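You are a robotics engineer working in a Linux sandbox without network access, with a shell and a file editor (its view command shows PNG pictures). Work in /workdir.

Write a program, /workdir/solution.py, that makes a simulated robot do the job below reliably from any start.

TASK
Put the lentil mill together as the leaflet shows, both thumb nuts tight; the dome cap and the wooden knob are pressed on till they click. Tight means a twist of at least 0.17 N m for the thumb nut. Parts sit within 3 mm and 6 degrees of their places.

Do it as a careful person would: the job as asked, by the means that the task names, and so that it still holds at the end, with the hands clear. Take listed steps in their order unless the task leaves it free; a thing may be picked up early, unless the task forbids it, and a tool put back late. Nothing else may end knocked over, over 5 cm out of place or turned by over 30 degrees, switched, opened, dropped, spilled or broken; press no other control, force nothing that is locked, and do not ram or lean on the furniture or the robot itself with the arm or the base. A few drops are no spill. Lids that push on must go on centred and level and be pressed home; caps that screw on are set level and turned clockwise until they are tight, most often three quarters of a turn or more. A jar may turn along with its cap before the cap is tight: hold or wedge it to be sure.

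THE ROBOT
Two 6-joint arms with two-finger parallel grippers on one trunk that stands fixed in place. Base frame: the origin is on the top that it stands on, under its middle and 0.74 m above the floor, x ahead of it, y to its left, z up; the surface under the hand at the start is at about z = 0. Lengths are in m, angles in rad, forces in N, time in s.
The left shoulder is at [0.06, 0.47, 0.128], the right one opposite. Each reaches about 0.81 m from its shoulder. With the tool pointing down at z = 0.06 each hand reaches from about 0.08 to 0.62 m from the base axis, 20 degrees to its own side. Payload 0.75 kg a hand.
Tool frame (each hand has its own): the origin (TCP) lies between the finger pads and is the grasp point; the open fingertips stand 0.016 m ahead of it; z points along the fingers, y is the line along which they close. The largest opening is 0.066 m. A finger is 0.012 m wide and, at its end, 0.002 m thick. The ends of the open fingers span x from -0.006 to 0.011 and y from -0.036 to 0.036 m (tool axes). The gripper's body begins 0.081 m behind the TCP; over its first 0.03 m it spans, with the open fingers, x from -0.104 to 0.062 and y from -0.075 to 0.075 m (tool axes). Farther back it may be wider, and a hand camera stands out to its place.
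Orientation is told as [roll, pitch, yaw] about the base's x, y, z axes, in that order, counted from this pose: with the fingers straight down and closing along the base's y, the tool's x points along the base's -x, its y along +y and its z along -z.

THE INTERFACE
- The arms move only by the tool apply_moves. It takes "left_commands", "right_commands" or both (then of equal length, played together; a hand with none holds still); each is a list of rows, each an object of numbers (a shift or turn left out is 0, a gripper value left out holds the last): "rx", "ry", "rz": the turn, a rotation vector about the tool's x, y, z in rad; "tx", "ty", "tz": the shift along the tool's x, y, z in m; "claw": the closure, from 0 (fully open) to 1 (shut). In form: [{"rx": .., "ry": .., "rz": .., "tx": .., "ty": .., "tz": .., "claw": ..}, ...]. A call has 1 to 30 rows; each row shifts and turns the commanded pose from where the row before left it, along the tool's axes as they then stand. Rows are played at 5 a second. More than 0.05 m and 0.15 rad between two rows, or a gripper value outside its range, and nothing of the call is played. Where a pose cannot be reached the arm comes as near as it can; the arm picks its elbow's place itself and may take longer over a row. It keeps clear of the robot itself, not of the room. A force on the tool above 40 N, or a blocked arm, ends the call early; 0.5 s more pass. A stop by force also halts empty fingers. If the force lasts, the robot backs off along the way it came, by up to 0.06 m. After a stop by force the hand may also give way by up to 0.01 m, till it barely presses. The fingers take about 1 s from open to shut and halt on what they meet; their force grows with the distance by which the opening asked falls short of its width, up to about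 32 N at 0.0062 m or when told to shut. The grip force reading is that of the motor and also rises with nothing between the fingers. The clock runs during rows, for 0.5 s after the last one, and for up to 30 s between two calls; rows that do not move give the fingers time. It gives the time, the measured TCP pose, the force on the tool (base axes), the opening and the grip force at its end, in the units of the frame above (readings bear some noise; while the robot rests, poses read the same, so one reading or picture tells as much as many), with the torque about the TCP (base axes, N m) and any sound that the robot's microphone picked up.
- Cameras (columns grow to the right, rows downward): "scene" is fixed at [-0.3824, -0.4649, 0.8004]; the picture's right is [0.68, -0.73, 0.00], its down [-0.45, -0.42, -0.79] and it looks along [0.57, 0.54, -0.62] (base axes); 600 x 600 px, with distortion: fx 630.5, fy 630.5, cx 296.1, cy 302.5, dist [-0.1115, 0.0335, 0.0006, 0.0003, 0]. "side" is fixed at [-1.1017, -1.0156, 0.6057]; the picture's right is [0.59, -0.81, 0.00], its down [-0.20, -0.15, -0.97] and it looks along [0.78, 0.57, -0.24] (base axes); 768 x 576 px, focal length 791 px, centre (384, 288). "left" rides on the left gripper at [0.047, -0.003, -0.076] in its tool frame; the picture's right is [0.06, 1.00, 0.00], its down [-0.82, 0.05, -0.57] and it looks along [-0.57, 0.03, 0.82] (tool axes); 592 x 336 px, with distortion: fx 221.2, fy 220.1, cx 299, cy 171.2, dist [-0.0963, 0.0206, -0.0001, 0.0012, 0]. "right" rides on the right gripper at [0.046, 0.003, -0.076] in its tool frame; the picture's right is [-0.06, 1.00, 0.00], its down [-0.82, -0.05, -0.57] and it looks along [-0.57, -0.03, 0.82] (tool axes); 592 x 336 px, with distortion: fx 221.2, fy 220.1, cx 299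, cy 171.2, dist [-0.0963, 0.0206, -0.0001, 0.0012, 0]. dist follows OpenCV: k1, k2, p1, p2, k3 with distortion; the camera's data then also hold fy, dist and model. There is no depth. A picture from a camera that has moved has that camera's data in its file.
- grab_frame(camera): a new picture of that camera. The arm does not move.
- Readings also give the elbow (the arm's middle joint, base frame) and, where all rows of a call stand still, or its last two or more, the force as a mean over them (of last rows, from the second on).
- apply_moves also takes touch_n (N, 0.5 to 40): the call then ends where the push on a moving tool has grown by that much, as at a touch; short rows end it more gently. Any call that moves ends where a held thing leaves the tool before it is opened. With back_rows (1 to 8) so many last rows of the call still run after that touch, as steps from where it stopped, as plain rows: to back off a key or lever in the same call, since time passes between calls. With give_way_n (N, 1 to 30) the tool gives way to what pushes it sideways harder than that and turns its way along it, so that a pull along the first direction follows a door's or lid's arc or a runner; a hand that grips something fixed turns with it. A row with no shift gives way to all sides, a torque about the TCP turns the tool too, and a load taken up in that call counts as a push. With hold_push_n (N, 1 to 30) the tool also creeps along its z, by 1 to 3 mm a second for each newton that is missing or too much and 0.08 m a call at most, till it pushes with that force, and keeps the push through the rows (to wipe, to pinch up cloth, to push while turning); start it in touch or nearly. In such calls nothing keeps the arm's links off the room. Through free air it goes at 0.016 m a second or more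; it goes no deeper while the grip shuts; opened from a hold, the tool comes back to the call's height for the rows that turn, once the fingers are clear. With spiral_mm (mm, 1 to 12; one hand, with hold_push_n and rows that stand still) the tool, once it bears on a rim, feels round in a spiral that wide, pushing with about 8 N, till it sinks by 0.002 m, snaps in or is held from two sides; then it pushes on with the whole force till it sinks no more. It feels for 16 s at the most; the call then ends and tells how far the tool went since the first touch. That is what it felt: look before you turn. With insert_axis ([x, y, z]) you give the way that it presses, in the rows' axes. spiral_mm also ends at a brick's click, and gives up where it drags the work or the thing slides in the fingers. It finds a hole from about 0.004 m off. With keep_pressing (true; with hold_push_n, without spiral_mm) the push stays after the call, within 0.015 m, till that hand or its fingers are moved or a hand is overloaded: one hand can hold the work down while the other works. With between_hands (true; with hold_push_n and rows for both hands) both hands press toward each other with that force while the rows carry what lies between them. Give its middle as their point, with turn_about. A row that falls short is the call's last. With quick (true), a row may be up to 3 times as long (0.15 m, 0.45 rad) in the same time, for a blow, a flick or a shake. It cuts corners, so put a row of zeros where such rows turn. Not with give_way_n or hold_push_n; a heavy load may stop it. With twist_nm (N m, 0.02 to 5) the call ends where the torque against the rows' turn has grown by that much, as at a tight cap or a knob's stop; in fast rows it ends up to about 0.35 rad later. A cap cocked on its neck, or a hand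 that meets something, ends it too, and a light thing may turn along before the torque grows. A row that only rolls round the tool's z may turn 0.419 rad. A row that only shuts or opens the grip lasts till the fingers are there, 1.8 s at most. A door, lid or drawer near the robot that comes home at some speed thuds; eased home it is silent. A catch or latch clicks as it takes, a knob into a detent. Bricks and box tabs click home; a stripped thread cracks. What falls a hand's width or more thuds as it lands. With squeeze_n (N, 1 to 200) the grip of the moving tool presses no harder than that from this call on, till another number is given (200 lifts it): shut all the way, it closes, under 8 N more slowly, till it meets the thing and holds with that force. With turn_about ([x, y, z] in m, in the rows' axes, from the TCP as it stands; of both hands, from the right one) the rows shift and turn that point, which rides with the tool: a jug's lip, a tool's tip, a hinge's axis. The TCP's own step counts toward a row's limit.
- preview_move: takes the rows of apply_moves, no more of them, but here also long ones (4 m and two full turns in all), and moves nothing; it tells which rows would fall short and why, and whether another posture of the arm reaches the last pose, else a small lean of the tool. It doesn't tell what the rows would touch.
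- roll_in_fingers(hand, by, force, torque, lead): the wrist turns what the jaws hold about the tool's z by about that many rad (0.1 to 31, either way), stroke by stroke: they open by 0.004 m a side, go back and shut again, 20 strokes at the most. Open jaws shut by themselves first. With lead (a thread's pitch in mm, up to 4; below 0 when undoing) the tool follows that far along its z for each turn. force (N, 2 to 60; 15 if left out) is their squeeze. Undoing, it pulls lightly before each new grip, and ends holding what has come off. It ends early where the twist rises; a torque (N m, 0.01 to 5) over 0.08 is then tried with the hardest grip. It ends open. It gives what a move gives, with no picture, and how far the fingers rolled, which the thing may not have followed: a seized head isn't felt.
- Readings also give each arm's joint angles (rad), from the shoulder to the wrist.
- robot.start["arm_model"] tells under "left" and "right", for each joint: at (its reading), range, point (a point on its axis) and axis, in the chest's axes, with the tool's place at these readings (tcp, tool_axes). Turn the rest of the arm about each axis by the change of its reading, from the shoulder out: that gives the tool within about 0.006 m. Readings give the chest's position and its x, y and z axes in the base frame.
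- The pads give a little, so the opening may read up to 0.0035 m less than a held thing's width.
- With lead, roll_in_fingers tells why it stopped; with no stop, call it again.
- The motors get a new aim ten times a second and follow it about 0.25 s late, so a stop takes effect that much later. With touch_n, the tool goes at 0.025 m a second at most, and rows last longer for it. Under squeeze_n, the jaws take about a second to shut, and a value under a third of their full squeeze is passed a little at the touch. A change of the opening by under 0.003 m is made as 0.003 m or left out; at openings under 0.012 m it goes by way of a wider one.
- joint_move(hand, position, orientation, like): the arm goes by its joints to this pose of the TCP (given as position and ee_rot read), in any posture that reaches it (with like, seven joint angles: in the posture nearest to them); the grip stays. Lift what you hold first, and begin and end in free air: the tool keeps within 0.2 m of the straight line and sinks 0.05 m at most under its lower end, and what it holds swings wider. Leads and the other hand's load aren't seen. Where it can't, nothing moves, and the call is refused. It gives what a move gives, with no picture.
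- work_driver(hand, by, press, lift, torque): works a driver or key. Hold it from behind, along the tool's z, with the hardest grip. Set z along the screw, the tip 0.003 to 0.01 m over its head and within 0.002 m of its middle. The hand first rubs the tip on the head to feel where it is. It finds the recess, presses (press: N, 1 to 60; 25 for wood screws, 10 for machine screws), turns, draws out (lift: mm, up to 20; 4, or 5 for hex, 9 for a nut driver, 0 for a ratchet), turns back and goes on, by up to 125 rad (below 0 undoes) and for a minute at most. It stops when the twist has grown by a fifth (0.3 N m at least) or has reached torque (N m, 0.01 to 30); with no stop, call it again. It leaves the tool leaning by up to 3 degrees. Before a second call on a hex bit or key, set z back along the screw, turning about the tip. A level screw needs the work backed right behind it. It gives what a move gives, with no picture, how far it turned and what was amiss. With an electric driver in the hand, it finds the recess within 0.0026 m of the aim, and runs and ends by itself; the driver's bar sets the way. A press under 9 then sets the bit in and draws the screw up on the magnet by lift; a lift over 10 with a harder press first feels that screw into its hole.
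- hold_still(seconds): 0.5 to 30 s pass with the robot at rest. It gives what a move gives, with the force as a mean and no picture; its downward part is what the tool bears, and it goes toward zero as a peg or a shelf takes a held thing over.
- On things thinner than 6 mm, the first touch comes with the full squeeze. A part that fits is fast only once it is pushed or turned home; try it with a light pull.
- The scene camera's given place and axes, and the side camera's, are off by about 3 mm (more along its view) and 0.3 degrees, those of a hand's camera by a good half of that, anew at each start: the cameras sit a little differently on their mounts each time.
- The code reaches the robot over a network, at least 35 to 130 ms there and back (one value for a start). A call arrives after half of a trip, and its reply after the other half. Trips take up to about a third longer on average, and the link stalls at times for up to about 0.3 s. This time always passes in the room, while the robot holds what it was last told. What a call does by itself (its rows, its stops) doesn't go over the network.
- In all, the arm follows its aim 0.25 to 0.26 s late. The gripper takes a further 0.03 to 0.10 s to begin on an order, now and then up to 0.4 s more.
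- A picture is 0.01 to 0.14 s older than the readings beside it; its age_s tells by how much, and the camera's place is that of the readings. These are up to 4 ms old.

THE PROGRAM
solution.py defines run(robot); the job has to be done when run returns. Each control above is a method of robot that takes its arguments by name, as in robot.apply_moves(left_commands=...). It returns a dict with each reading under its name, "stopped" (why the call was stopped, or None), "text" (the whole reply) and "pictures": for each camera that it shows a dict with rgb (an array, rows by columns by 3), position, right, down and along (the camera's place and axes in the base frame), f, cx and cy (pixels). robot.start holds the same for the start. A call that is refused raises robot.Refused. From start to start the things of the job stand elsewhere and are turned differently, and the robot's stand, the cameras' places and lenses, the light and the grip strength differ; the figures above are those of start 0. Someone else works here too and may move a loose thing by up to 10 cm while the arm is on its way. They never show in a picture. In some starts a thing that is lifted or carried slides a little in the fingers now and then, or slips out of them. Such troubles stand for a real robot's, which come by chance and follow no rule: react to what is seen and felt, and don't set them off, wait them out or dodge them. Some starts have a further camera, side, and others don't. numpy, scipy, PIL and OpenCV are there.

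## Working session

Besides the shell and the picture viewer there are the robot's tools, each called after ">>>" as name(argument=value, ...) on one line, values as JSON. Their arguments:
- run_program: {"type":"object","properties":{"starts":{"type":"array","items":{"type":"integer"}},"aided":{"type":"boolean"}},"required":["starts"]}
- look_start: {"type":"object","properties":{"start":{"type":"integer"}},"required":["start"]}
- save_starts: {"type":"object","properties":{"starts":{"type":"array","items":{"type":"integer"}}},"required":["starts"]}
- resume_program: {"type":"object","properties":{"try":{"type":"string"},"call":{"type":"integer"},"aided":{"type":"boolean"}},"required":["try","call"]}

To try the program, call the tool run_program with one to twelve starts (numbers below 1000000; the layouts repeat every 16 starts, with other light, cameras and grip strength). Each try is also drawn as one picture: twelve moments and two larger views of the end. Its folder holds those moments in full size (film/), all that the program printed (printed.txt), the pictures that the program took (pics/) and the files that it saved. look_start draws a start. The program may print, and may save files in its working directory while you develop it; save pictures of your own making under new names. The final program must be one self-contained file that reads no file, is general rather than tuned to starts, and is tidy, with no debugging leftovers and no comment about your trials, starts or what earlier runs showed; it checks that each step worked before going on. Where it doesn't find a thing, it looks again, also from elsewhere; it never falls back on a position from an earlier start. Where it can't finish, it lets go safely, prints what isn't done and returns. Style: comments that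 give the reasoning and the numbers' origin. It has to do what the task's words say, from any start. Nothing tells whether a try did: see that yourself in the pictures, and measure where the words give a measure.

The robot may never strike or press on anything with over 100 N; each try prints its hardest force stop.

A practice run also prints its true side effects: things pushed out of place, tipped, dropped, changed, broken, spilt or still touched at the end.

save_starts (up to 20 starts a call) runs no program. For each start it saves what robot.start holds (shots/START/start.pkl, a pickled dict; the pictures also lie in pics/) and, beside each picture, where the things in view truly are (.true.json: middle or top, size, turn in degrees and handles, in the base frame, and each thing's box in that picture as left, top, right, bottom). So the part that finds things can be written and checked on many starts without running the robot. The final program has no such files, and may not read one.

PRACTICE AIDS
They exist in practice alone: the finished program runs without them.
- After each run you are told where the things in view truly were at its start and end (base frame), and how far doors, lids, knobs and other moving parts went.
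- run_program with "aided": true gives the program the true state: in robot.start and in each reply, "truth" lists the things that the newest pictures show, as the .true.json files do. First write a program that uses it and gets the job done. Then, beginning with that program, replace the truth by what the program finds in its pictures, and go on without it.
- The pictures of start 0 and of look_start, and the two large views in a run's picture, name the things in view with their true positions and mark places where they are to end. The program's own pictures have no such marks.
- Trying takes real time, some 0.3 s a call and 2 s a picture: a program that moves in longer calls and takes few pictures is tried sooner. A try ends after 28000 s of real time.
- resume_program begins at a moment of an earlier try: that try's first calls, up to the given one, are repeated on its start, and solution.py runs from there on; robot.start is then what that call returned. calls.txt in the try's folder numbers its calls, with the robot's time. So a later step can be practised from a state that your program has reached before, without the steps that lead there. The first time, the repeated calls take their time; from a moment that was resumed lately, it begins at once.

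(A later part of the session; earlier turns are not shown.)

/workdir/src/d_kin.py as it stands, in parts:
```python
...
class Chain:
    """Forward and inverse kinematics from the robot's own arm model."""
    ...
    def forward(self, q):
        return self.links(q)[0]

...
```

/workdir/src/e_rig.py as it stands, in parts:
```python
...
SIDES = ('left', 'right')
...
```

```bash
cd /workdir && cat e6.py devlog.py src/b_models.py src/d_kin.py src/e_rig.py
```

```text
KINDS={k.name:k for k,_ in STEPS}
def from_truth(job,truth):
    rng=np.random.default_rng(1)
    for t in truth:
        if t['name'] in KINDS:
            k=KINDS[t['name']];dy,dx={DRAWER:(90,-32),RING:(90,0),CRANK:(0,-31)}.get(k,(0,0))
            P=frame([*t['centre'][:2],k.rest],yaw=np.radians(t['yaw']+dy))@frame((dx*MM,0,0))
            if not any(p.kind is k and np.linalg.norm(p.place[:2,3]-P[:2,3])<0.01 for p in job.parts): job.parts.append(Part(k,P))
            if k is SPINDLE: job.block=P
        if t['name']=='mill leaflet': job.leaflet=frame([*t['centre'][:2],0],yaw=np.radians(t['yaw']+90))@frame((-0.0965,0,0))
def prepare(robot):
    job=Job(robot);rig=job.rig;L,R=job.left,job.right;rig.mill_guess=frame((0.35,0.1,0));from_truth(job,robot.start['truth'])
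    for a,y in((L,0.44),(R,-0.47)):
        a.home=a.need(frame((0.36,y,0.27),hand_axes()));job.travel(a,a.home)
    r=robot.grab_frame(camera='scene');sc=Shot(r['pictures']['scene']);keep(sc,'scene');from_truth(job,r['truth'])
    s=seek(sc,MILL,[frame((0.35,0.1,0),yaw=y) for y in(-0.07,0,0.07)],belief(sc,(1,1,1e-4),(1e-4,1e-4,0.2)),80)
    rig.mill_guess=upright(s.place,0.0)
    job.calibrate(R,((1.1,-0.5,0.26),(1.9,-0.5,0.26,-0.3),(0.3,-0.4,0.26,0.4),(1.1,-0.8,0.22),(2.6,0,0.26,-0.5),(0,-0.5,0.35)))
    job.make_way(L)
    job.calibrate(L,((-0.8,0,0.24),(0.4,0,0.2),(0.2,-0.5,0.22),(-1.0,-0.55,0.26),(-2.2,-0.1,0.2),(-2.9,0,0.18),(-1.4,0.3,0.16),(-0.6,0,0.15)))
    from_truth(job,[x for v in TRUTH.values() for x in v])
    log('rig',np.degrees(rig.x[:6]),np.degrees(rig.x[15:21]),rig.x[9:12]*1e3,rig.x[24:27]*1e3,rig.mill[:3,3]*1e3,len(job.parts))
    return job
def run(robot):
    job=prepare(robot)
    try:
        for n,(kind,seat) in enumerate(STEPS): job.step(kind,seat)
        job.make_way(job.right)
    except Trouble as e: log('TROUBLE',e);print('trouble',e)

import pickle, time, traceback, base64, zlib
np.set_printoptions(suppress=True,precision=1,linewidth=250)
_LOG=open('dev.txt','w');TRUTH={}
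def log(*a):
    print(*[(round(float(x),3) if isinstance(x,float) else x) for x in a],file=_LOG,flush=True)
def note_truth(reply):
    t=reply.get('truth')
    for x in t or []: TRUTH.setdefault(x['name'],[]).append(x)
    return t
_N=[0]
def keep(shot,tag,**kw):
    if not hasattr(shot,'number'):
        _N[0]+=1;shot.number=_N[0]
        d={k:getattr(shot,k,None) for k in('focal','centre','dist','pose','side','q','opening','tool','number','truth')};d.update(kw,tag=tag,png=cv2.imencode('.png',shot.rgb)[1])
        with open('shots.pkl','ab') as f: pickle.dump(d,f)
def log_sight(tag,part,sight,shot,extra=''):
    name=part.kind.name if part else ''
    keep(shot,tag)
    with open('sights.pkl','ab') as f: pickle.dump((shot.number,tag,name,sight and sight.pose,sight and sight.score),f)
    t=[x for x in getattr(shot,'truth',None) or [] if x['name']==name]
    if t and sight: t=min(t,key=lambda x:np.linalg.norm(np.array(x['centre'])-(shot.tool[:3,3] if tag!='loose' else sight.place[:3,3])));t=f"T{[round(c*1000) for c in t['centre']]} {t['yaw']:.0f} {t['tilt']}"
    log(f'   #{shot.number}',tag,*((round(sight.score,2),sight.count) if sight else ('none',)),*([sight.place[:3,3]*1e3,round(np.degrees(yaw_of(sight.place)))] if sight and tag in('loose','held') else []),extra,t if t and tag in('loose','held') else '')
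def log_move(arm,path,width):
    with open('moves.pkl','ab') as f: pickle.dump((arm.side,np.array(path),arm.q,arm.force,arm.opening,arm.held and arm.held.kind.name,arm.reply['time'],arm.aim_known),f)
    if arm.reply['stopped'] or 'out of reach' in arm.reply['text']: log('   !!',brief(arm))
def brief(arm):
    return ' | '.join(l for l in arm.reply['text'].split('\n') if not l.startswith(('left','right','chest','time')))[:500]
def sound(arm): return brief(arm)


# ----------------------------------------------------------------------------
# The mill and its parts, in mm as measured in close pictures. Each frame has z
# up from the thing's foot. The mill's x runs from the drawer's side to the
# back, its y along the two studs.
# ----------------------------------------------------------------------------

PLINTH = 8.0           # also the floor of the drawer's opening
DECK = 66.0            # top of the wooden body
FRONT = -52.0
STUD_Y = 70.0
POST_TOP = DECK + 20   # the hopper's ears lie here
STUD_TOP = DECK + 34.8
BEARING = DECK - 10    # the spindle's shoulder stands here
BLOCK_TOP = 17.0       # and here in its wooden block
CRANK_LENGTH = 64.0


def mill_model():
    shapes = [
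        Block((FRONT, -85, PLINTH), (-FRONT, 85, DECK), skip=('-z',), bore=20),
        Block((-61.5, -97.3, 0), (61.5, 97.3, PLINTH), skip=('+z',), pitch=6),
        Lathe([(41.9, DECK), (17.8, DECK), (17.8, DECK - 20)], rims=[0, 1], pitch=2.5),
        Lathe([(33, DECK), (33, DECK + 8), (26, DECK + 8), (26, DECK)], rims=[1, 2], slot=5, pitch=2.5),
        Lathe([(9, BEARING), (5.3, BEARING)]),
        Wire([(FRONT - 0.3, y, DECK + z) for y, z in ((22.2, -16.4), (22.2, -3.9), (-22.2, -3.9), (-22.2, -16.4))],
             pitch=2.5),
        Wire([(FRONT, y, z) for y, z in ((31, PLINTH), (31, 41.8), (-31, 41.8), (-31, PLINTH))], False, 2.5)]
    for side in (-1, 1):
        shapes.append(Lathe([(10.8, DECK), (8.8, DECK + 4), (8.9, POST_TOP + 0.2), (3, POST_TOP + 0.2), (3, STUD_TOP),
                             (0, STUD_TOP)], rims=[0, 2, 4], place=frame((0, side * STUD_Y * MM, 0))))
        shapes += [Wire([(end * 32.6, side * 5, DECK + 8), (end * 25.6, side * 5, DECK + 8)], False)
                   for end in (-1, 1)]
    return Model(*shapes)


def drawer_model():
    """Origin behind the front plate; x runs toward the back."""
    return Model(
        Block((0, -28.1, 0), (87.2, -23.9, 31.8), skip=('+y', '-x', '+x')),
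        Block((0, 23.9, 0), (87.2, 28.1, 31.8), skip=('-y', '-x', '+x')),
        Block((83, -28.1, 0), (87.2, 28.1, 31.8), skip=('-x',)),
        Wire([(3.8, -23.9, 31.8), (83, -23.9, 31.8), (83, 23.9, 31.8), (3.8, 23.9, 31.8)], pitch=3),
        Block((-5.6, -32.7, 0), (0, 32.7, 37.7)),
        Lathe([(4.5, 5.6), (4.5, 15.1), (8.4, 15.1), (8.4, 22.5), (0, 22.5)], rims=[2, 3],
              place=frame((0, 0, 19 * MM), turn((0, -np.pi / 2, 0)))))


def spindle_model():
    """Origin under its shoulder; a 12 mm journal reaches below that."""
    return Model(
        Lathe([(8, 0), (8, 10), (0, 10)], rims=[0, 1], pitch=1),
        Block((-5, -5, 10), (5, 5, 25.9), 1),
        Lathe([(5, 25.9), (5, 76.3), (0, 76.3)], rims=[1]),
        Block((-3.5, -3.5, 76.3), (3.5, 3.5, 86.7), 1),
        Lathe([(2.3, 88.2), (2.3, 95.5), (1.8, 96), (0, 96)], rims=[0, 2], pitch=0.8))


def hopper_model():
    """The ears lie along x, the hub's two spokes along y."""
    ears = (-STUD_Y, STUD_Y)
    return Model(
        Lathe([(22.5, 3.5), (22.2, 12), (36.1, 36), (33.9, 36), (19.5, 12), (18.9, 3.5), (18.9, 0)],
              rims=[0, 2, 3, 5], pitch=2),
        Plate((*ears, 8.9), [(-STUD_Y, 12.1), (0, 27), (STUD_Y, 12.1)], 0, 3.5, 2, bore=19.4),
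        Lathe([(9.6, 26.2), (9.6, 36), (5.4, 36), (5.4, 26.2)], rims=[0, 1, 2]),
        *[Lathe([(3.35, 3.5), (3.35, 0)], rims=[0], place=frame((x * MM, 0, 0))) for x in ears],
        *[Block((-2.5, y, 31), (2.5, y + 20.4, 34.5), 2, skip=('-y', '+y')) for y in (-30, 9.6)])


def ring_model():
    """The lugs lie along x."""
    return Model(Lathe([(23.9, 0), (23.9, 19.9), (18.9, 19.9), (15.7, 0)]),
                 Block((23.9, -4, 0), (31, 4, 6.8), 1.2, skip=('-x',)),
                 Block((-31, -4, 0), (-23.9, 4, 6.8), 1.2, skip=('+x',)))


def crank_model():
    """Origin in the square hole; x runs toward the pin."""
    return Model(Plate((0, CRANK_LENGTH, 5.5), [(0, 10.5), (CRANK_LENGTH, 8.9)], 0, 11.5),
                 Wire(square(3.72, 11.5), pitch=1),
                 Lathe([(3.4, 11.5), (3.4, 24), (2.3, 25), (0, 25)], rims=[0, 2], pitch=1,
                       place=frame((CRANK_LENGTH * MM, 0, 0))))


def tube_model(outer, inner, height):
    return Model(Lathe([(outer, 0), (outer, height), (inner, height), (inner, 0)], rims=[0, 1, 2], pitch=1))


MILL = mill_model()
BLOCK = Model(Lathe([(27, -BLOCK_TOP), (27, 0), (0, 0)], rims=[0, 1], pitch=2))


class Kind:
    """A sort of part, and how it is held.

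    fold is the order of its symmetry about z (0: round). The pads close on hold,
    across width, with the fingertips no lower than floor. spins lists the hand's
    headings in the part's frame, where only some will do. rest is the height of
    its frame where it lies about.
    """

    def __init__(self, name, model, fold, hold, width, floor, spins=None, rest=0.0):
        self.name, self.model, self.fold, self.spins = name, model, fold, spins
        self.hold, self.width, self.floor, self.rest = np.array(hold) * MM, width * MM, floor * MM, rest * MM
        self.cloud = model.cloud()
        self.height = self.cloud[:, 2].max()

    def turns(self, step=np.pi / 12):
        """The turns about z that leave it looking the same."""
        return np.arange(0, 2 * np.pi - 1e-6, 2 * np.pi / self.fold if self.fold else step)


DRAWER = Kind('flour drawer', drawer_model(), 1, (26, 0, 20), 56.2, 10, (0, np.pi))
SPINDLE = Kind('spindle', spindle_model(), 4, (0, 0, 58), 10, 40, rest=BLOCK_TOP)
CONE = Kind('cone burr', Model(Lathe([(14.3, 0), (14, 10), (10.2, 20), (0, 20)], rims=[0, 2]),
                               Wire(square(5.2, 20), pitch=1)), 4, (0, 0, 8), 28.3, 2.5)
RING = Kind('ring burr', ring_model(), 2, (0, 0, 15), 47.8, 10)
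HOPPER = Kind('hopper', hopper_model(), 2, (0, 0, 30), 19.2, 24, (np.pi / 2, -np.pi / 2))
NUT = Kind('thumb nut', tube_model(11.85, 2.9, 15), 0, (0, 0, 9), 23.7, 3.5)
COLLAR = Kind('spacer collar', tube_model(10.55, 5.15, 9.8), 0, (0, 0, 7), 21, 2)
CRANK = Kind('mill crank', crank_model(), 1, (22, 0, 8), 11, 2.5, (0, np.pi))
CAP = Kind('dome cap', Model(Lathe([(8.45, 0), (8.5, 7.4), (8.3, 10.3), (5.8, 12.9), (3.7, 14.3), (0, 14.8)],
                                   rims=[0], pitch=0.5)), 0, (0, 0, 6), 17, 2)
KNOB = Kind('wooden knob', Model(Lathe([(8.2, 0), (10.2, 6.4), (13.1, 15.1), (13.4, 21.4), (12.6, 23.7), (8, 29.2),
                                        (0, 29.2)], rims=[0, 2, 3, 5], pitch=1)), 0, (0, 0, 18), 26.6, 11)


def seat(x, y, z, yaw=0.0):
    return frame(np.array([x, y, z]) * MM, yaw=yaw)


# The leaflet's steps, with each part's place in the mill's frame. The crank points at the right-hand stud.
STEPS = [(DRAWER, seat(FRONT, 0, PLINTH)),
         (SPINDLE, seat(0, 0, BEARING)),
         (CONE, seat(0, 0, DECK)),
         (RING, seat(0, 0, DECK)),
         (HOPPER, seat(0, 0, POST_TOP, np.pi / 2)),
         (NUT, seat(0, STUD_Y, POST_TOP + 3.5)),
         (NUT, seat(0, -STUD_Y, POST_TOP + 3.5)),
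         (COLLAR, seat(0, 0, POST_TOP + 36)),
         (CRANK, seat(0, 0, BEARING + 76.3, -np.pi / 2)),
         (CAP, seat(0, 0, BEARING + 88)),
         (KNOB, seat(0, -CRANK_LENGTH, BEARING + 88, -np.pi / 2))]

# ----------------------------------------------------------------------------
# Arm kinematics
# ----------------------------------------------------------------------------

HAND_DOWN = np.diag([-1.0, 1.0, -1.0])
JOINTS = [0, 1, 3, 4, 5, 6]  # the readings list a seventh, fixed joint


def hand_axes(yaw=0.0, pitch=0.0, roll=0.0):
    return turn((0, 0, yaw)) @ turn((0, pitch, 0)) @ turn((roll, 0, 0)) @ HAND_DOWN


class Chain:
    """Forward and inverse kinematics from the robot's own arm model."""

    def __init__(self, start, side):
        model = start['arm_model'][side]
        chest = frame(start['chest position'], np.array(start['chest axes'], float).T)
        self.at = np.array(model['at'], float)[JOINTS]
        self.range = np.array(model['range'], float)[JOINTS]
        self.axes = unit(np.array(model['axis'], float)[JOINTS]) @ chest[:3, :3].T
        self.pivots = apply(chest, np.array(model['point'], float)[JOINTS])
        u, _, v = np.linalg.svd(np.array(model['tool_axes'], float).T)
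        self.tool = chest @ frame(model['tcp'], u @ v)
        self.shoulder = self.pivots[1]

    def links(self, q):
        """The tool's pose, and each joint's axis and pivot."""
        R, p = np.eye(3), np.zeros(3)
        axes, pivots = np.empty((6, 3)), np.empty((6, 3))
        for i in range(6):
            axes[i], pivots[i] = R @ self.axes[i], R @ self.pivots[i] + p
            R = R @ turn(self.axes[i] * (q[i] - self.at[i]))
            p = pivots[i] - R @ self.pivots[i]
        return frame(p, R) @ self.tool, axes, pivots

    def forward(self, q):
        return self.links(q)[0]

    def jacobian(self, q):
        T, axes, pivots = self.links(q)
        return T, np.vstack([np.cross(axes, T[:3, 3] - pivots).T, axes.T])

    def outline(self, goal):
        """Joint angles for the pose goal in closed form, elbow up and wrist not flipped, or None.

        The lengths are those of the arm model: the elbow lies 0.3 m up and 0.0595 m ahead of the
        shoulder, the wrist 0.3 m from the elbow and the TCP 0.1997 m from the wrist.
        """
        upper, bend, fore = np.hypot(0.3, 0.0595), np.arctan2(0.0595, 0.3), 0.3
        x, y, z = goal[:3, 3] - 0.1997 * goal[:3, 2] - self.shoulder
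        cosine = (x * x + y * y + z * z - upper ** 2 - fore ** 2) / (2 * upper * fore)
        if abs(cosine) >= 1:
            return None
        bearing, fold = np.arctan2(y, x), np.arccos(cosine)
        shoulder = np.arctan2(np.hypot(x, y), z) - np.arctan2(fore * np.sin(fold), upper + fore * cosine) - bend
        M = turn((0, -shoulder - fold - bend, 0)) @ turn((0, 0, -bearing)) @ goal[:3, :3]
        return np.array([-bearing, shoulder, fold + bend, -np.arctan2(M[1, 2], M[0, 2]),
                         np.arccos(np.clip(M[2, 2], -1, 1)), -np.arctan2(M[2, 1], -M[2, 0])])

    def solve(self, goal, q):
        """Joint angles near q for the pose goal, or None."""
        q = np.array(q, float)
        for _ in range(40):
            T, J = self.jacobian(q)
            error = gap(goal, T)
            if np.abs(error).max() < 2e-6:
                return q
            step = np.linalg.solve(J.T @ J + 1e-6 * np.eye(6), J.T @ error)
            q += step * min(1.0, 0.4 / np.abs(step).max())
        return None


def read_pose(reply, side):
    roll, pitch, yaw = reply[side + '_ee_rot']
    return frame(reply[side + '_position'], hand_axes(yaw, pitch, roll))


def read_joints(reply, side):
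    return np.array(reply[side + '_joint angles'], float)[JOINTS]

# ----------------------------------------------------------------------------
# Calibration: the mill is screwed down, so it serves as the yardstick for the
# joints' zero errors, their sag and the seat of each hand's camera.
# ----------------------------------------------------------------------------

SIDES = ('left', 'right')


class Rig:
    """True poses from joint readings, and the mill's pose, refined with each sight of the mill."""

    # Per arm: 6 zero errors (told as 2 to 6 degrees in all), sag of shoulder, elbow
    # and wrist (rad per N m), the camera's shift and turn. Then the mill's x, y, z, yaw.
    ARM_SPREAD = np.r_[np.radians([1.5, 1, 1, 3, 1.5, 3]), 0.001, 0.002, 0.01, [2 * MM] * 3, np.radians([0.2] * 3)]
    SPREAD = np.r_[ARM_SPREAD, ARM_SPREAD, 0.02, 0.02, 0.0003, 0.1]

    def __init__(self, start):
        self.chains = {side: Chain(start, side) for side in SIDES}
        self.mounts = {side: inverse(self.chains[side].tool) @ Shot(start['pictures'][side]).pose for side in SIDES}
        self.x = np.zeros(len(self.SPREAD))
        self.mill_guess = None
        self.sights = []

    def errors(self, side):
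        return self.x[15 * SIDES.index(side):][:15]

    @property
    def mill(self):
        return nudge(self.mill_guess, np.r_[self.x[30:33], 0, 0, self.x[33]])

    def sag_rows(self, side, q):
        """Each joint's turn per unit of the three sags, under the weights of a light arm's links."""
        T, axes, pivots = self.chains[side].links(q)
        centres = [(pivots[1] + pivots[2]) / 2, (pivots[2] + pivots[4]) / 2, 0.6 * pivots[4] + 0.4 * T[:3, 3]]
        rows = np.zeros((6, 3))
        for joint, link in ((1, 0), (2, 1), (3, 2), (4, 2)):
            lever = (np.array(centres[link:]) - pivots[joint]).sum(0)
            rows[joint, link] = 7.0 * (lever[0] * axes[joint][1] - lever[1] * axes[joint][0])
        return rows

    def offsets(self, side, q):
        errors = self.errors(side)
        return errors[:6] + self.sag_rows(side, q) @ errors[6:9]

    def tool(self, side, q):
        return self.chains[side].forward(q + self.offsets(side, q))

    def mount(self, side):
        return nudge(self.mounts[side], self.errors(side)[9:])

    def place(self, shot):
        """Gives a hand camera's shot its true pose by the present calibration."""
        shot.tool = self.tool(shot.side, shot.q)
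        shot.pose = shot.tool @ self.mount(shot.side)
        shot.mask_fingers(inverse(self.mount(shot.side)), shot.opening)

    def learn(self, sight):
        shot = sight.shot
        # A single posture strays from the model by about 0.15 mm and 0.05 degrees.
        stray = np.diag(np.r_[[0.15 * MM] * 3, np.radians([0.05] * 3)] ** 2)
        info = np.linalg.solve(np.eye(6) + sight.info @ stray, sight.info)
        self.sights.append((shot.side, shot.q, self.sag_rows(shot.side, shot.q), sight.pose, info))
        for rounds in range(4 if len(self.sights) < 12 else 2):
            H, g = np.diag(self.SPREAD ** -2.0), -self.x / self.SPREAD ** 2
            for side, q, sag, seen, info in self.sights:
                miss, J = self.compare(side, q, sag, seen)
                weight = 1 / (1 + miss @ info @ miss / 30) if rounds else 1 / (1 + miss @ info @ miss / 30) ** 0.5
                H += weight * J.T @ info @ J
                g += weight * J.T @ info @ miss
            self.x += np.linalg.solve(H, g)

    def compare(self, side, q, sag, seen):
        """The mill as seen less the mill as expected (camera's frame), and how the latter moves with x."""
        errors, mill = self.errors(side), self.mill
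        tool, axes, pivots = self.chains[side].links(q + errors[:6] + sag @ errors[6:9])
        camera = tool @ self.mount(side)
        origin, R = mill[:3, 3], tool[:3, :3]
        joints = np.vstack([np.cross(axes, origin - pivots).T, axes.T])
        J = np.zeros((6, len(self.x)))
        J[:, 15 * SIDES.index(side):][:, :15] = -np.hstack([
            joints, joints @ sag, np.vstack([R, 0 * R]), np.vstack([np.cross(R.T, origin - camera[:3, 3]).T, R])])
        J[[0, 1, 2, 5], [30, 31, 32, 33]] = 1
        return gap(seen, inverse(camera) @ mill), np.kron(np.eye(2), camera[:3, :3].T) @ J
```

```bash
cd /workdir && cat src/a_geom.py src/c_vision.py; cat runs/007_start0/calls.txt | cut -c1-400; ls runs/007_start0
```

```text
import numpy as np
import cv2
from scipy.optimize import linear_sum_assignment
from scipy.spatial import ConvexHull, cKDTree
from scipy.spatial.transform import Rotation

MM = 0.001
UP = np.array([0.0, 0.0, 1.0])


# ----------------------------------------------------------------------------
# Poses: 4 x 4 matrices, lengths in m
# ----------------------------------------------------------------------------

def turn(vector):
    return cv2.Rodrigues(np.asarray(vector, float).reshape(3, 1))[0]


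def turn_vector(R):
    sine = np.array([R[2, 1] - R[1, 2], R[0, 2] - R[2, 0], R[1, 0] - R[0, 1]]) / 2
    size, cosine = np.sqrt(sine @ sine), (np.trace(R) - 1) / 2
    return sine * np.arctan2(size, cosine) / (size + 1e-300) if cosine > -0.9 else Rotation.from_matrix(R).as_rotvec()


def frame(position=(0, 0, 0), R=None, yaw=0.0):
    T = np.eye(4)
    T[:3, :3] = turn([0, 0, yaw]) if R is None else R
    T[:3, 3] = position
    return T


def inverse(T):
    return frame(-T[:3, :3].T @ T[:3, 3], T[:3, :3].T)


def apply(T, points):
    return np.asarray(points) @ T[:3, :3].T + T[:3, 3]


def nudge(T, step):
    """T shifted by step[:3] and turned about its own origin by step[3:], in the parent's axes."""
    return frame(T[:3, 3] + step[:3], turn(step[3:6]) @ T[:3, :3])


def gap(A, B):
    """The step for which nudge(B, step) is A."""
    return np.r_[A[:3, 3] - B[:3, 3], turn_vector(A[:3, :3] @ B[:3, :3].T)]


def yaw_of(T):
    return np.arctan2(T[1, 0] - T[0, 1], T[0, 0] + T[1, 1])


def lean_of(T):
    return np.arccos(np.clip(T[2, 2], -1, 1))


def wrap(angle, period=2 * np.pi):
    return (angle + period / 2) % period - period / 2


def unit(v):
    v = np.asarray(v, float)
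    return v / (np.linalg.norm(v, axis=-1, keepdims=True) + 1e-12)


# ----------------------------------------------------------------------------
# Shapes: each gives points on its visible edges and tells what it hides.
# They are written in mm and kept in m.
# ----------------------------------------------------------------------------

def line_points(a, b, pitch):
    a, b = np.array(a, float), np.array(b, float)
    n = max(1, int(np.linalg.norm(b - a) / pitch + 0.37))
    s = (np.arange(n)[:, None] + 0.5) / n
    return (a + s * (b - a)) * MM, np.tile(unit(b - a), (n, 1))


class Wire:
    """Edges that hide nothing: the rim of a hole, a label."""

    def __init__(self, points, closed=True, pitch=1.5):
        ends = list(points[1:]) + ([points[0]] if closed else [])
        pieces = [line_points(a, b, pitch) for a, b in zip(points, ends)]
        self.points, self.tangents = (np.vstack(x) for x in zip(*pieces))

    def edges(self, eye):
        return self.points, self.tangents

    def hides(self, points, eye):
        return np.zeros(len(points), bool)


class Block(Wire):
    """A box from corner low to corner high.

    skip names faces (as '-z') whose edges do not show. What lies within bore
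    of the z axis stands in a well, and is not hidden by the box.
    """

    def __init__(self, low, high, pitch=3.0, skip=(), bore=0.0):
        self.low, self.high, self.bore = np.array(low) * MM, np.array(high) * MM, bore * MM
        pieces = []
        for k in range(3):
            i, j = (k + 1) % 3, (k + 2) % 3
            for si, sj in ((0, 0), (0, 1), (1, 0), (1, 1)):
                if '-+'[si] + 'xyz'[i] in skip or '-+'[sj] + 'xyz'[j] in skip:
                    continue
                a = np.zeros(3)
                a[i], a[j], a[k] = (low, high)[si][i], (low, high)[sj][j], low[k]
                b = a.copy()
                b[k] = high[k]
                pieces.append(line_points(a, b, pitch))
        pieces.append((np.zeros((0, 3)), np.zeros((0, 3))))
        self.points, self.tangents = (np.vstack(x) for x in zip(*pieces))

    def hides(self, points, eye):
        ray = eye - points + 1e-12
        a, b = (self.low + 0.1 * MM - points) / ray, (self.high - 0.1 * MM - points) / ray
        enter, leave = np.minimum(a, b).max(1), np.maximum(a, b).min(1)
        return (leave > np.maximum(enter, 0)) & (enter < 1) & (np.hypot(*points.T[:2]) >= self.bore)


class Lathe:
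    """A body of revolution about z from a profile of (radius, z) corners.

    rims lists the corners that show as circles (all, if None). slot cuts away
    |y| < slot. place moves the whole body.
    """

    def __init__(self, profile, rims=None, pitch=1.5, slot=0.0, place=None):
        profile = np.array(profile, float)
        self.slot, self.place = slot * MM, np.eye(4) if place is None else place
        points, tangents = [np.zeros((0, 3))], [np.zeros((0, 3))]
        for r, z in profile[list(range(len(profile)) if rims is None else rims)]:
            if r > 0:
                n = max(12, 4 * int(np.pi * r / pitch / 2 + 0.37))
                a = (np.arange(n) + 0.5) * 2 * np.pi / n
                ring = np.c_[r * np.cos(a), r * np.sin(a), np.full(n, z)]
                keep = np.abs(ring[:, 1]) >= slot
                points.append(ring[keep] * MM)
                tangents.append(np.c_[-np.sin(a), np.cos(a), 0 * a][keep])
        self.points, self.tangents = np.vstack(points), np.vstack(tangents)
        self.a, self.b = profile[:-1] * MM, profile[1:] * MM
        # Outline points ride on the walls that rise; each has its radius, height and slope.
        walls = [np.zeros((0, 3))]
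        for a, b in zip(profile[:-1], profile[1:]):
            if b[1] - a[1] > 0.2:
                n = max(1, int(np.linalg.norm(b - a) / pitch + 0.37))
                s = (np.arange(n)[:, None] + 0.5) / n
                walls.append(np.c_[(a + s * (b - a)) * MM, np.full(n, (b[0] - a[0]) / (b[1] - a[1]))])
        self.walls = np.vstack(walls)

    def edges(self, eye):
        eye = apply(inverse(self.place), eye)
        r, z, slope = self.walls.T
        cosine = (r + slope * (eye[2] - z)) / (np.hypot(eye[0], eye[1]) + 1e-9)
        points, tangents = [self.points], [self.tangents]
        for side in (-1, 1):
            a = np.arctan2(eye[1], eye[0]) + side * np.arccos(np.clip(cosine, -1, 1))
            # A wall seen from within its cone has no outline: such points go onto the axis with no tangent.
            real = (np.abs(cosine) < 1)[:, None]
            points.append(np.c_[r * np.cos(a), r * np.sin(a), z] * np.where(real, 1, [0, 0, 1]))
            tangents.append(unit(np.c_[slope * np.cos(a), slope * np.sin(a), 1 + 0 * a]) * real)
        return apply(self.place, np.vstack(points)), np.vstack(tangents) @ self.place[:3, :3].T

    def hides(self, points, eye):
        back = inverse(self.place)
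        points = apply(back, points)
        ray = unit(apply(back, eye) - points)
        x, y, z = points.T[:, :, None]
        dx, dy, dz = ray.T[:, :, None]
        (r0, z0), (r1, z1) = self.a.T, self.b.T
        flat = np.abs(z1 - z0) < 1e-7
        slope = (r1 - r0) / np.where(flat, 1, z1 - z0)
        radius = r0 + slope * (z - z0)
        A = dx * dx + dy * dy - (slope * dz) ** 2 + 1e-12
        B = x * dx + y * dy - radius * slope * dz
        square = B * B - A * (x * x + y * y - radius * radius)
        root = np.sqrt(np.maximum(square, 0))
        hidden = np.zeros(len(points), bool)
        for s in ((-B - root) / A, (-B + root) / A):
            s = np.where(flat, (z0 - z) / (dz + 1e-12), s)
            rr, zz = np.hypot(x + s * dx, y + s * dy), z + s * dz
            on = np.where(flat, (rr - r0) * (rr - r1) < 0, (square > 0) & ((zz - z0) * (zz - z1) < 0))
            hidden |= (on & (s > 0.4 * MM) & (np.abs(y + s * dy) >= self.slot)).any(1)
        return hidden


class Plate(Wire):
    """A flat bar along x, from bar[0] to bar[1] and bar[2] to either side, with discs (x, radius) on it."""

    def __init__(self, bar, discs, low, high, pitch=1.5, bore=0.0):
        self.bar, self.discs, self.bore = np.array(bar) * MM, np.array(discs) * MM, bore * MM
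        self.low, self.high = low * MM, high * MM
        shapes = [Wire([(bar[i], side * bar[2], z) for i, side in ((0, -1), (1, -1), (1, 1), (0, 1))], pitch=pitch)
                  for z in (low, high)]
        for x, radius in discs:
            shapes.append(Lathe([(radius, low), (radius, high)], pitch=pitch))
            shapes[-1].points += (x * MM, 0, 0)
        self.points, self.tangents = np.vstack([s.points for s in shapes]), np.vstack([s.tangents for s in shapes])

    def covers(self, points, margin):
        x, y = points[..., 0], points[..., 1]
        inside = (x > self.bar[0] + margin) & (x < self.bar[1] - margin) & (np.abs(y) < self.bar[2] - margin)
        for centre, radius in self.discs:
            inside |= np.hypot(x - centre, y) < radius - margin
        return inside

    def edges(self, eye):
        return self.points, self.tangents * ~self.covers(self.points, 0.05 * MM)[:, None]

    def hides(self, points, eye):
        ray = eye - points
        levels = np.linspace(self.low, self.high, 5)[1:, None]
        s = (levels - points[:, 2]) / (ray[:, 2] + 1e-12)
        crossed = (self.covers(points + s[..., None] * ray, 0.05 * MM) & (s > 1e-4) & (s < 1)).any(0)
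        return crossed & (np.hypot(*points.T[:2]) >= self.bore)


class Model:
    """A rigid thing made of shapes."""

    def __init__(self, *shapes):
        self.shapes = shapes

    def edges(self, eye):
        return tuple(np.vstack(x) for x in zip(*(s.edges(eye) for s in self.shapes)))

    def hides(self, points, eye):
        hidden = np.zeros(len(points), bool)
        for shape in self.shapes:
            hidden[~hidden] = shape.hides(points[~hidden], eye)
        return hidden

    def cloud(self):
        """Points some 4 mm apart on all edges and outlines, to keep the hands clear of."""
        points = np.vstack([self.edges(np.array(eye, float))[0] for eye in ((9, 0, 0), (0, 9, 0), (6, 6, 0), (6, -6, 0))])
        return points[np.unique(np.round(points / (4 * MM)), axis=0, return_index=True)[1]]


def square(half, z):
    return [(half, half, z), (-half, half, z), (-half, -half, z), (half, -half, z)]


def lattice(x, y, z, pitch=0.012):
    """Points that fill a box; each of x, y, z is a value or a (low, high) pair, in m."""
    spans = [np.linspace(np.min(s), np.max(s), 1 + int(np.ceil(np.ptp(s) / pitch))) for s in (x, y, z)]
    return np.stack(np.meshgrid(*spans), -1).reshape(-1, 3)

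# ----------------------------------------------------------------------------
# Pictures, and fitting a model's edges to them
# ----------------------------------------------------------------------------

# Two convex hulls (blade, knuckle) that cover a finger as its camera sees it:
# mm in the tool's frame, y counted outward from the finger's inner face.
FINGER_HULLS = ([(8, -0.5, 17), (-4, 0.5, 13.6), (-26.6, 6.9, -59.7), (14.5, 3, -55), (18, 32, -44), (-14, 35, -58)],
                [(24, 8, -44), (25.4, 32, -45), (-2, 51, -51), (8, 34, -72), (-15, 10, -66)])


class Shot:
    """One picture. pose is the camera's believed pose in the base frame."""

    def __init__(self, picture):
        self.rgb = picture['rgb']
        self.image = cv2.GaussianBlur(self.rgb.astype(np.float32), (0, 0), 0.6)
        self.focal = np.array([picture['f'], picture.get('fy', picture['f'])], float)
        self.centre = np.array([picture['cx'], picture['cy']], float)
        self.dist = np.array(picture.get('dist', np.zeros(5)), float)
        u, _, v = np.linalg.svd(np.array([picture['right'], picture['down'], picture['along']], float).T)
        self.pose = frame(picture['position'], u @ v)
        self.free = np.ones(self.rgb.shape[:2], bool)
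        self.fields = {}

    def project(self, points):
        """Pixels of points given in the camera's frame."""
        depth = np.maximum(points[..., 2], 0.01)
        x, y = points[..., 0] / depth, points[..., 1] / depth
        k1, k2, p1, p2 = self.dist[:4]
        r2 = x * x + y * y
        k = 1 + np.minimum(r2, 4) * (k1 + k2 * np.minimum(r2, 4))
        return np.stack([x * k + 2 * p1 * x * y + p2 * (r2 + 2 * x * x),
                         y * k + 2 * p2 * x * y + p1 * (r2 + 2 * y * y)], -1) * self.focal + self.centre

    def shows(self, pixels, margin=3):
        height, width = self.free.shape
        u, v = pixels[..., 0], pixels[..., 1]
        inside = (u > margin) & (u < width - 1 - margin) & (v > margin) & (v < height - 1 - margin)
        return inside & self.free[np.clip(v + 0.5, 0, height - 1).astype(int),
                                  np.clip(u + 0.5, 0, width - 1).astype(int)]

    def mask_fingers(self, tool, opening):
        """Marks what the fingers cover; tool is the tool's pose in the camera's frame."""
        covered = np.zeros(self.free.shape, np.uint8)
        s = np.linspace(0, 1, 5)[:, None, None]
        for side in (-1, 1):
            for hull in FINGER_HULLS:
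                corners = np.array(hull) * [MM, side * MM, MM] + [0, side * opening / 2, 0]
                i, j = np.triu_indices(len(corners), 1)
                pixels = self.project(apply(tool, (corners[i] * s + corners[j] * (1 - s)).reshape(-1, 3)))
                cv2.fillConvexPoly(covered, cv2.convexHull(np.round(pixels).astype(np.int32)), 1)
        self.free = cv2.dilate(covered, np.ones((5, 5), np.uint8)) == 0

    def directions(self, blur):
        """Edge strength (0 to 1) times the cosine and sine of twice the edge normal's angle."""
        if blur not in self.fields:
            gx, gy = (cv2.Sobel(self.image, cv2.CV_32F, *d, scale=0.125) for d in ((1, 0), (0, 1)))
            xx, yy, xy = (gx * gx).sum(2), (gy * gy).sum(2), (gx * gy).sum(2)
            floor = (2.5 + 0.045 * np.linalg.norm(self.image, axis=2)) ** 2
            field = np.dstack([xx - yy, 2 * xy]) * (self.free / (xx + yy + floor))[..., None]
            self.fields[blur] = cv2.GaussianBlur(field.astype(np.float32), (0, 0), blur)
        return self.fields[blur]

    def sample(self, pixels):
        pixels = pixels.astype(np.float32)
        return cv2.remap(self.image, pixels[..., 0], pixels[..., 1], cv2.INTER_LINEAR,
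                         borderMode=cv2.BORDER_REPLICATE)


class Outline:
    """The edge points of a model that a shot should show, with the model at pose in the camera's frame."""

    def __init__(self, shot, model, pose, others=()):
        self.shot = shot
        eye = inverse(pose)[:3, 3]
        points, tangents = model.edges(eye)
        seen = apply(pose, points)
        pixels = shot.project(seen)
        along = shot.project(seen + tangents @ pose[:3, :3].T * 0.1 * MM) - pixels
        full = 0.1 * MM * shot.focal[0] / np.maximum(seen[:, 2], 0.01)
        keep = (seen[:, 2] > 0.02) & shot.shows(pixels) & (np.linalg.norm(along, axis=1) > 0.2 * full)
        keep[keep] = ~model.hides(points[keep], eye)
        for other, place in others:
            back = inverse(place)
            keep[keep] = ~other.hides(apply(back, seen[keep]), back[:3, 3])
        self.index = np.flatnonzero(keep)
        self.points, self.pixels = points[keep], pixels[keep]
        self.along = unit(along[keep])
        self.normals = self.along[:, ::-1] * [1, -1]

    def measure(self, reach):
        """Steps in brightness or colour across each edge point, within reach px: offsets and strengths."""
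        s = np.arange(-reach - 1.0, reach + 1.01, 0.5)
        line = self.pixels[:, None] + s[:, None] * self.normals[:, None]
        profile = sum(self.shot.sample(line + k * self.along[:, None]) for k in (-1.2, 0, 1.2)) / 3
        step = np.linalg.norm(profile[:, 2:] - profile[:, :-2], axis=2)
        a, b, c = step[:, :-2], step[:, 1:-1], step[:, 2:]
        peak = (b > a) & (b >= c) & self.shot.shows(line[:, 2:-2], 1)
        offsets = s[2:-2] + 0.25 * (a - c) / np.minimum(a - 2 * b + c, -1e-6) * peak
        # Grain and wood figure both grow with brightness, so a step counts relative to it.
        strength = b / (2.5 + 0.045 * np.linalg.norm(profile[:, 2:-2], axis=2)) * peak
        return offsets, strength

    def match(self, reach):
        """For each point the likeliest edge: its offset in px and a weight from 0 to 1."""
        offsets, strength = self.measure(reach)
        trust = strength ** 2 / (strength ** 2 + 1.0)
        best = (trust * np.exp(-1.0 * (offsets / reach) ** 2)).argmax(1)
        rows = np.arange(len(best))
        return offsets[rows, best], trust[rows, best]

    def slide(self, reach, blur=0.8):
        """How well the points lie on like-directed edges, for every shift of up to reach px."""
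        field = cv2.copyMakeBorder(self.shot.directions(blur), reach, reach, reach, reach, cv2.BORDER_CONSTANT)
        nx, ny = self.normals.T
        wanted = np.c_[nx * nx - ny * ny, 2 * nx * ny].astype(np.float32)
        cells = np.round(self.pixels).astype(int)
        low, high = cells.min(0), cells.max(0) + 1
        stencil = np.zeros((high[1] - low[1], high[0] - low[0], 2), np.float32)
        np.add.at(stencil, (cells[:, 1] - low[1], cells[:, 0] - low[0]), wanted)
        patch = field[low[1]:high[1] + 2 * reach, low[0]:high[0] + 2 * reach]
        return cv2.matchTemplate(patch, stencil, cv2.TM_CCORR) / len(cells)


def pose_rows(outline, pose):
    """How far each edge point moves across its edge (px) with nudge(pose, step)."""
    arms = outline.points @ pose[:3, :3].T
    seen = arms + pose[:3, 3]
    base = outline.shot.project(seen)
    shift = np.stack([((outline.shot.project(seen + 1e-5 * e) - base) * outline.normals).sum(1)
                      for e in np.eye(3)], 1) / 1e-5
    return np.hstack([shift, np.cross(arms, shift)])


def belief(shot, shift, spin, axes=None):
    """Prior information for a pose in the camera's frame, from its spread along the base's (or other) axes."""
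    spread = np.r_[np.broadcast_to(shift, 3), np.broadcast_to(spin, 3)]
    B = np.kron(np.eye(2), shot.pose[:3, :3] if axes is None else axes)
    return B.T @ np.diag(spread ** -2.0) @ B


class Sight:
    """A model fitted to a shot, starting from pose (camera's frame) and drawn toward prior by info.

    score is the share of the expected edges that the picture bears out.
    """

    def __init__(self, shot, model, pose, info, prior=None, others=(), reaches=(4, 3, 2, 2)):
        prior = pose if prior is None else prior
        self.shot, self.model, self.score, self.count = shot, model, 0.0, 0
        self.pose, self.info, self.pull = pose, np.zeros((6, 6)), np.zeros(6)
        for reach in reaches:
            outline = Outline(shot, model, self.pose, others)
            if len(outline.points) < 12:
                self.score = 0.0
                return
            offsets, trust = outline.match(reach)
            J, step = pose_rows(outline, self.pose), np.zeros(6)
            # Edges scatter by 0.25 px, but neighbours err alike: each counts as good to 1 px only.
            for width in (reach, reach / 2, reach / 3):
                weight = trust / (1 + ((offsets - J @ step) / width) ** 2) ** 2
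                self.info = J.T @ (J * weight[:, None])
                step = np.linalg.solve(self.info + info, J.T @ (weight * offsets) - info @ gap(self.pose, prior))
            self.pose = nudge(self.pose, step)
            left = offsets - J @ step
            self.pull = J.T @ (weight * left)
            self.score, self.count = float(np.mean(trust * np.exp(-(left / 0.7) ** 2))), len(left)

    @property
    def place(self):
        return self.shot.pose @ self.pose


def seek(shot, model, guesses, info, reach, others=(), tries=2):
    """Slides each guess (base frame) over the shot by up to reach px, and fits the best few."""
    found = []
    for guess in guesses:
        pose = inverse(shot.pose) @ guess
        outline = Outline(shot, model, pose, others)
        if len(outline.points) >= 12:
            scores = outline.slide(reach)
            row, column = np.unravel_index(scores.argmax(), scores.shape)
            found.append((scores[row, column], outline, pose, np.array([column, row]) - reach))
    sights = []
    for _, outline, pose, shift in sorted(found, key=lambda f: -f[0])[:tries]:
        J = pose_rows(outline, pose)
        step = np.linalg.solve(J.T @ J + info, J.T @ (outline.normals @ shift))
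        sights.append(Sight(shot, model, nudge(pose, step), info, pose, others))
    return max(sights, key=lambda s: s.score, default=None)
1 0.8 s joint_move
2 2.8 s apply_moves
3 3.7 s joint_move
4 5.7 s apply_moves
5 5.8 s grab_frame
6 10.1 s apply_moves
7 10.2 s grab_frame
8 16.6 s apply_moves
calls.txt
dev.txt
film
film.png
moves.pkl
pics
printed.txt
shots.pkl
sights.pkl
solution.py
```

```bash
cd /workdir && export OPENBLAS_NUM_THREADS=1 && cat > t5.py <<'E'
import pickle,sys,numpy as np,glob
exec(''.join(open(f).read() for f in sorted(glob.glob('src/[a-e]_*.py'))))
np.set_printoptions(suppress=True,precision=3,linewidth=200)
def loadall(p):
    o=[]
    with open(p,'rb') as f:
        while 1:
            try:o.append(pickle.load(f))
            except EOFError: return o
st=pickle.load(open('shots/0/start.pkl','rb'));ch={s:Chain(st,s) for s in SIDES}
for m in loadall('runs/007_start0/moves.pkl')[-2:]:
    print(m[0],m[2],m[6])
    for q in m[1]: print('  ',q,ch[m[0]].forward(q)[:3,3])
print(st['text'][:1500])
E
python t5.py; cat runs/007_start0/printed.txt | tail -20; grep -rh "out of reach" runs/005*/printed.txt | head -5
```

```text
right [ 1.119  0.341  1.274 -0.012  1.044  0.026] 10.1
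   [ 0.05  -0.174  1.628 -0.001  1.659  0.001] [ 0.37  -0.455  0.269]
   [ 0.148 -0.128  1.594 -0.002  1.603  0.003] [ 0.39  -0.421  0.265]
   [ 0.241 -0.083  1.562 -0.003  1.55   0.005] [ 0.406 -0.386  0.261]
   [ 0.331 -0.041  1.531 -0.004  1.498  0.007] [ 0.417 -0.348  0.257]
   [ 0.418  0.     1.501 -0.005  1.448  0.009] [ 0.423 -0.31   0.253]
   [ 0.501  0.04   1.472 -0.006  1.4    0.011] [ 0.426 -0.271  0.249]
   [ 0.582  0.078  1.445 -0.007  1.354  0.013] [ 0.424 -0.232  0.244]
   [ 0.66   0.115  1.418 -0.008  1.309  0.015] [ 0.418 -0.194  0.24 ]
   [ 0.736  0.151  1.391 -0.009  1.265  0.017] [ 0.409 -0.156  0.236]
   [ 0.811  0.186  1.366 -0.009  1.223  0.019] [ 0.396 -0.119  0.231]
   [ 0.883  0.22   1.341 -0.01   1.182  0.021] [ 0.38  -0.084  0.227]
   [ 0.953  0.254  1.316 -0.011  1.141  0.022] [ 0.361 -0.05   0.222]
   [ 1.023  0.287  1.293 -0.012  1.101  0.024] [ 0.338 -0.018  0.218]
   [ 1.09   0.319  1.269 -0.013  1.063  0.026] [0.314 0.012 0.213]
   [ 1.114  0.33   1.261 -0.013  1.049  0.026] [0.305 0.022 0.212]
   [ 1.124  0.335  1.258 -0.013  1.043  0.027] [0.301 0.026 0.211]
   [ 1.124  0.335  1.258 -0.013  1.043  0.027] [0.301 0.026 0.211]
   [ 1.124  0.335  1.258 -0.013  1.043  0.027] [0.301 0.026 0.211]
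right [1.047 0.343 1.314 0.133 0.986 3.054] 16.6
   [ 1.122  0.334  1.259 -0.011  1.042  0.084] [0.301 0.026 0.211]
   [ 1.119  0.334  1.261 -0.005  1.04   0.197] [0.301 0.026 0.211]
   [ 1.117  0.333  1.263 -0.     1.037  0.311] [0.302 0.026 0.21 ]
   [1.114 0.332 1.265 0.005 1.035 0.425] [0.303 0.025 0.21 ]
   [1.111 0.332 1.266 0.01  1.033 0.539] [0.303 0.025 0.21 ]
   [1.108 0.331 1.268 0.015 1.03  0.653] [0.304 0.025 0.21 ]
   [1.105 0.33  1.27  0.02  1.028 0.767] [0.304 0.024 0.21 ]
   [1.103 0.33  1.272 0.025 1.026 0.881] [0.305 0.024 0.209]
   [1.1   0.329 1.274 0.03  1.024 0.994] [0.306 0.024 0.209]
   [1.097 0.328 1.276 0.036 1.021 1.108] [0.306 0.023 0.209]
   [1.094 0.328 1.278 0.041 1.019 1.222] [0.307 0.023 0.209]
   [1.091 0.327 1.28  0.046 1.017 1.336] [0.308 0.023 0.209]
   [1.089 0.326 1.282 0.051 1.014 1.45 ] [0.308 0.023 0.209]
   [1.086 0.326 1.284 0.056 1.012 1.563] [0.309 0.022 0.209]
   [1.083 0.325 1.286 0.061 1.01  1.677] [0.309 0.022 0.208]
   [1.08  0.324 1.288 0.066 1.007 1.791] [0.31  0.022 0.208]
   [1.077 0.324 1.29  0.071 1.005 1.904] [0.311 0.021 0.208]
   [1.075 0.323 1.292 0.076 1.003 2.018] [0.311 0.021 0.208]
   [1.072 0.322 1.294 0.082 1.    2.132] [0.312 0.021 0.208]
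   [1.069 0.322 1.296 0.087 0.998 2.245] [0.312 0.02  0.208]
   [1.066 0.321 1.298 0.092 0.996 2.359] [0.313 0.02  0.208]
   [1.063 0.32  1.299 0.097 0.993 2.473] [0.314 0.02  0.208]
   [1.061 0.32  1.301 0.102 0.991 2.586] [0.314 0.019 0.208]
   [1.058 0.319 1.303 0.107 0.989 2.7  ] [0.315 0.019 0.207]
   [1.055 0.318 1.305 0.112 0.986 2.814] [0.316 0.019 0.207]
   [1.052 0.318 1.307 0.117 0.984 2.927] [0.316 0.018 0.207]
   [1.05  0.317 1.309 0.122 0.982 3.041] [0.317 0.018 0.207]
   [1.047 0.316 1.311 0.128 0.979 3.154] [0.318 0.018 0.207]
   [1.044 0.316 1.313 0.133 0.977 3.268] [0.318 0.018 0.207]
   [1.041 0.315 1.315 0.138 0.975 3.382] [0.319 0.017 0.207]
time: 0.0
left_position: [0.2943, 0.4246, 0.3509]
left_ee_rot: [0.005, 0.016, 0.002]
left_wrist_force: [0.0, -0.8, 0.1]
left_torque: [-0.03, 0.0, -0.05]
left_opening: 0.0659
left_finger_force: 0.0
left_joint angles: [0.192, -0.305, 0.0, 1.47, -0.002, 1.995, 0.192]
left_elbow: [0.0271, 0.476, 0.432]
right_position: [0.3002, -0.4703, 0.3243]
right_ee_rot: [-0.002, 0.014, 0.007]
right_wrist_force: [0.0, 0.9, 0.1]
right_torque: [0.03, 0.04, -0.01]
right_opening: 0.0659
right_finger_force: 0.0
right_joint angles: [0.0, -0.333, 0.0, 1.59, -0.002, 1.901, -0.007]
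right_elbow: [0.0183, -0.47, 0.4308]
chest position: [-0.0, 0.0, 0.1281]
chest axes: [[1.0, 0.0, 0.0], [0.0, 1.0, 0.0], [0.0, 0.0, 1.0]]
  File "solution.py", line 1552, in run
    job=prepare(robot)
  File "solution.py", line 1545, in prepare
    job.calibrate(R,((1.1,-0.5,0.26),(1.9,-0.5,0.26,-0.3),(0.3,-0.4,0.26,0.4),(1.1,-0.8,0.22),(2.6,0,0.26,-0.5),(0,-0.5,0.35)))
    ~~~~~~~~~~~~~^^^^^^^^^^^^^^^^^^^^^^^^^^^^^^^^^^^^^^^^^^^^^^^^^^^^^^^^^^^^^^^^^^^^^^^^^^^^^^^^^^^^^^^^^^^^^^^^^^^^^^^^^^^^^^
  File "solution.py", line 1261, in calibrate
    shot = self.view(arm, self.rig.mill[:3, 3] + DECK * MM * UP, *view)
  File "solution.py", line 1256, in view
    self.travel(arm, tool, FULL_OPENING)
    ~~~~~~~~~~~^^^^^^^^^^^^^^^^^^^^^^^^^
  File "solution.py", line 1089, in travel
    arm.swing(self.route(arm, goal, max(arm.opening, width or 0)), width=width)
    ~~~~~~~~~^^^^^^^^^^^^^^^^^^^^^^^^^^^^^^^^^^^^^^^^^^^^^^^^^^^^^^^^^^^^^^^^^^
  File "solution.py", line 866, in swing
    self.play(list(self.pace(path, speed)) + [path[-1]] * 2, width)
    ~~~~~~~~~^^^^^^^^^^^^^^^^^^^^^^^^^^^^^^^^^^^^^^^^^^^^^^^^^^^^^^
  File "solution.py", line 832, in play
    raise Trouble(self.reply['stopped'] or 'a move fell short')
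<run_path>.Trouble: a move fell short
EXTRA ["left hand out of reach, approached as far as the arm can: row 5 (row 5: the arm would meet the robot's body; short by 0.014 m and 0.087 rad)"]
EXTRA ["left hand out of reach, approached as far as the arm can: row 5 (row 5: the arm would meet the robot's body; short by 0.015 m and 0.087 rad)"]
EXTRA ["left hand out of reach, approached as far as the arm can: row 5 (row 5: the arm would meet the robot's body; short by 0.014 m and 0.087 rad)"]
```

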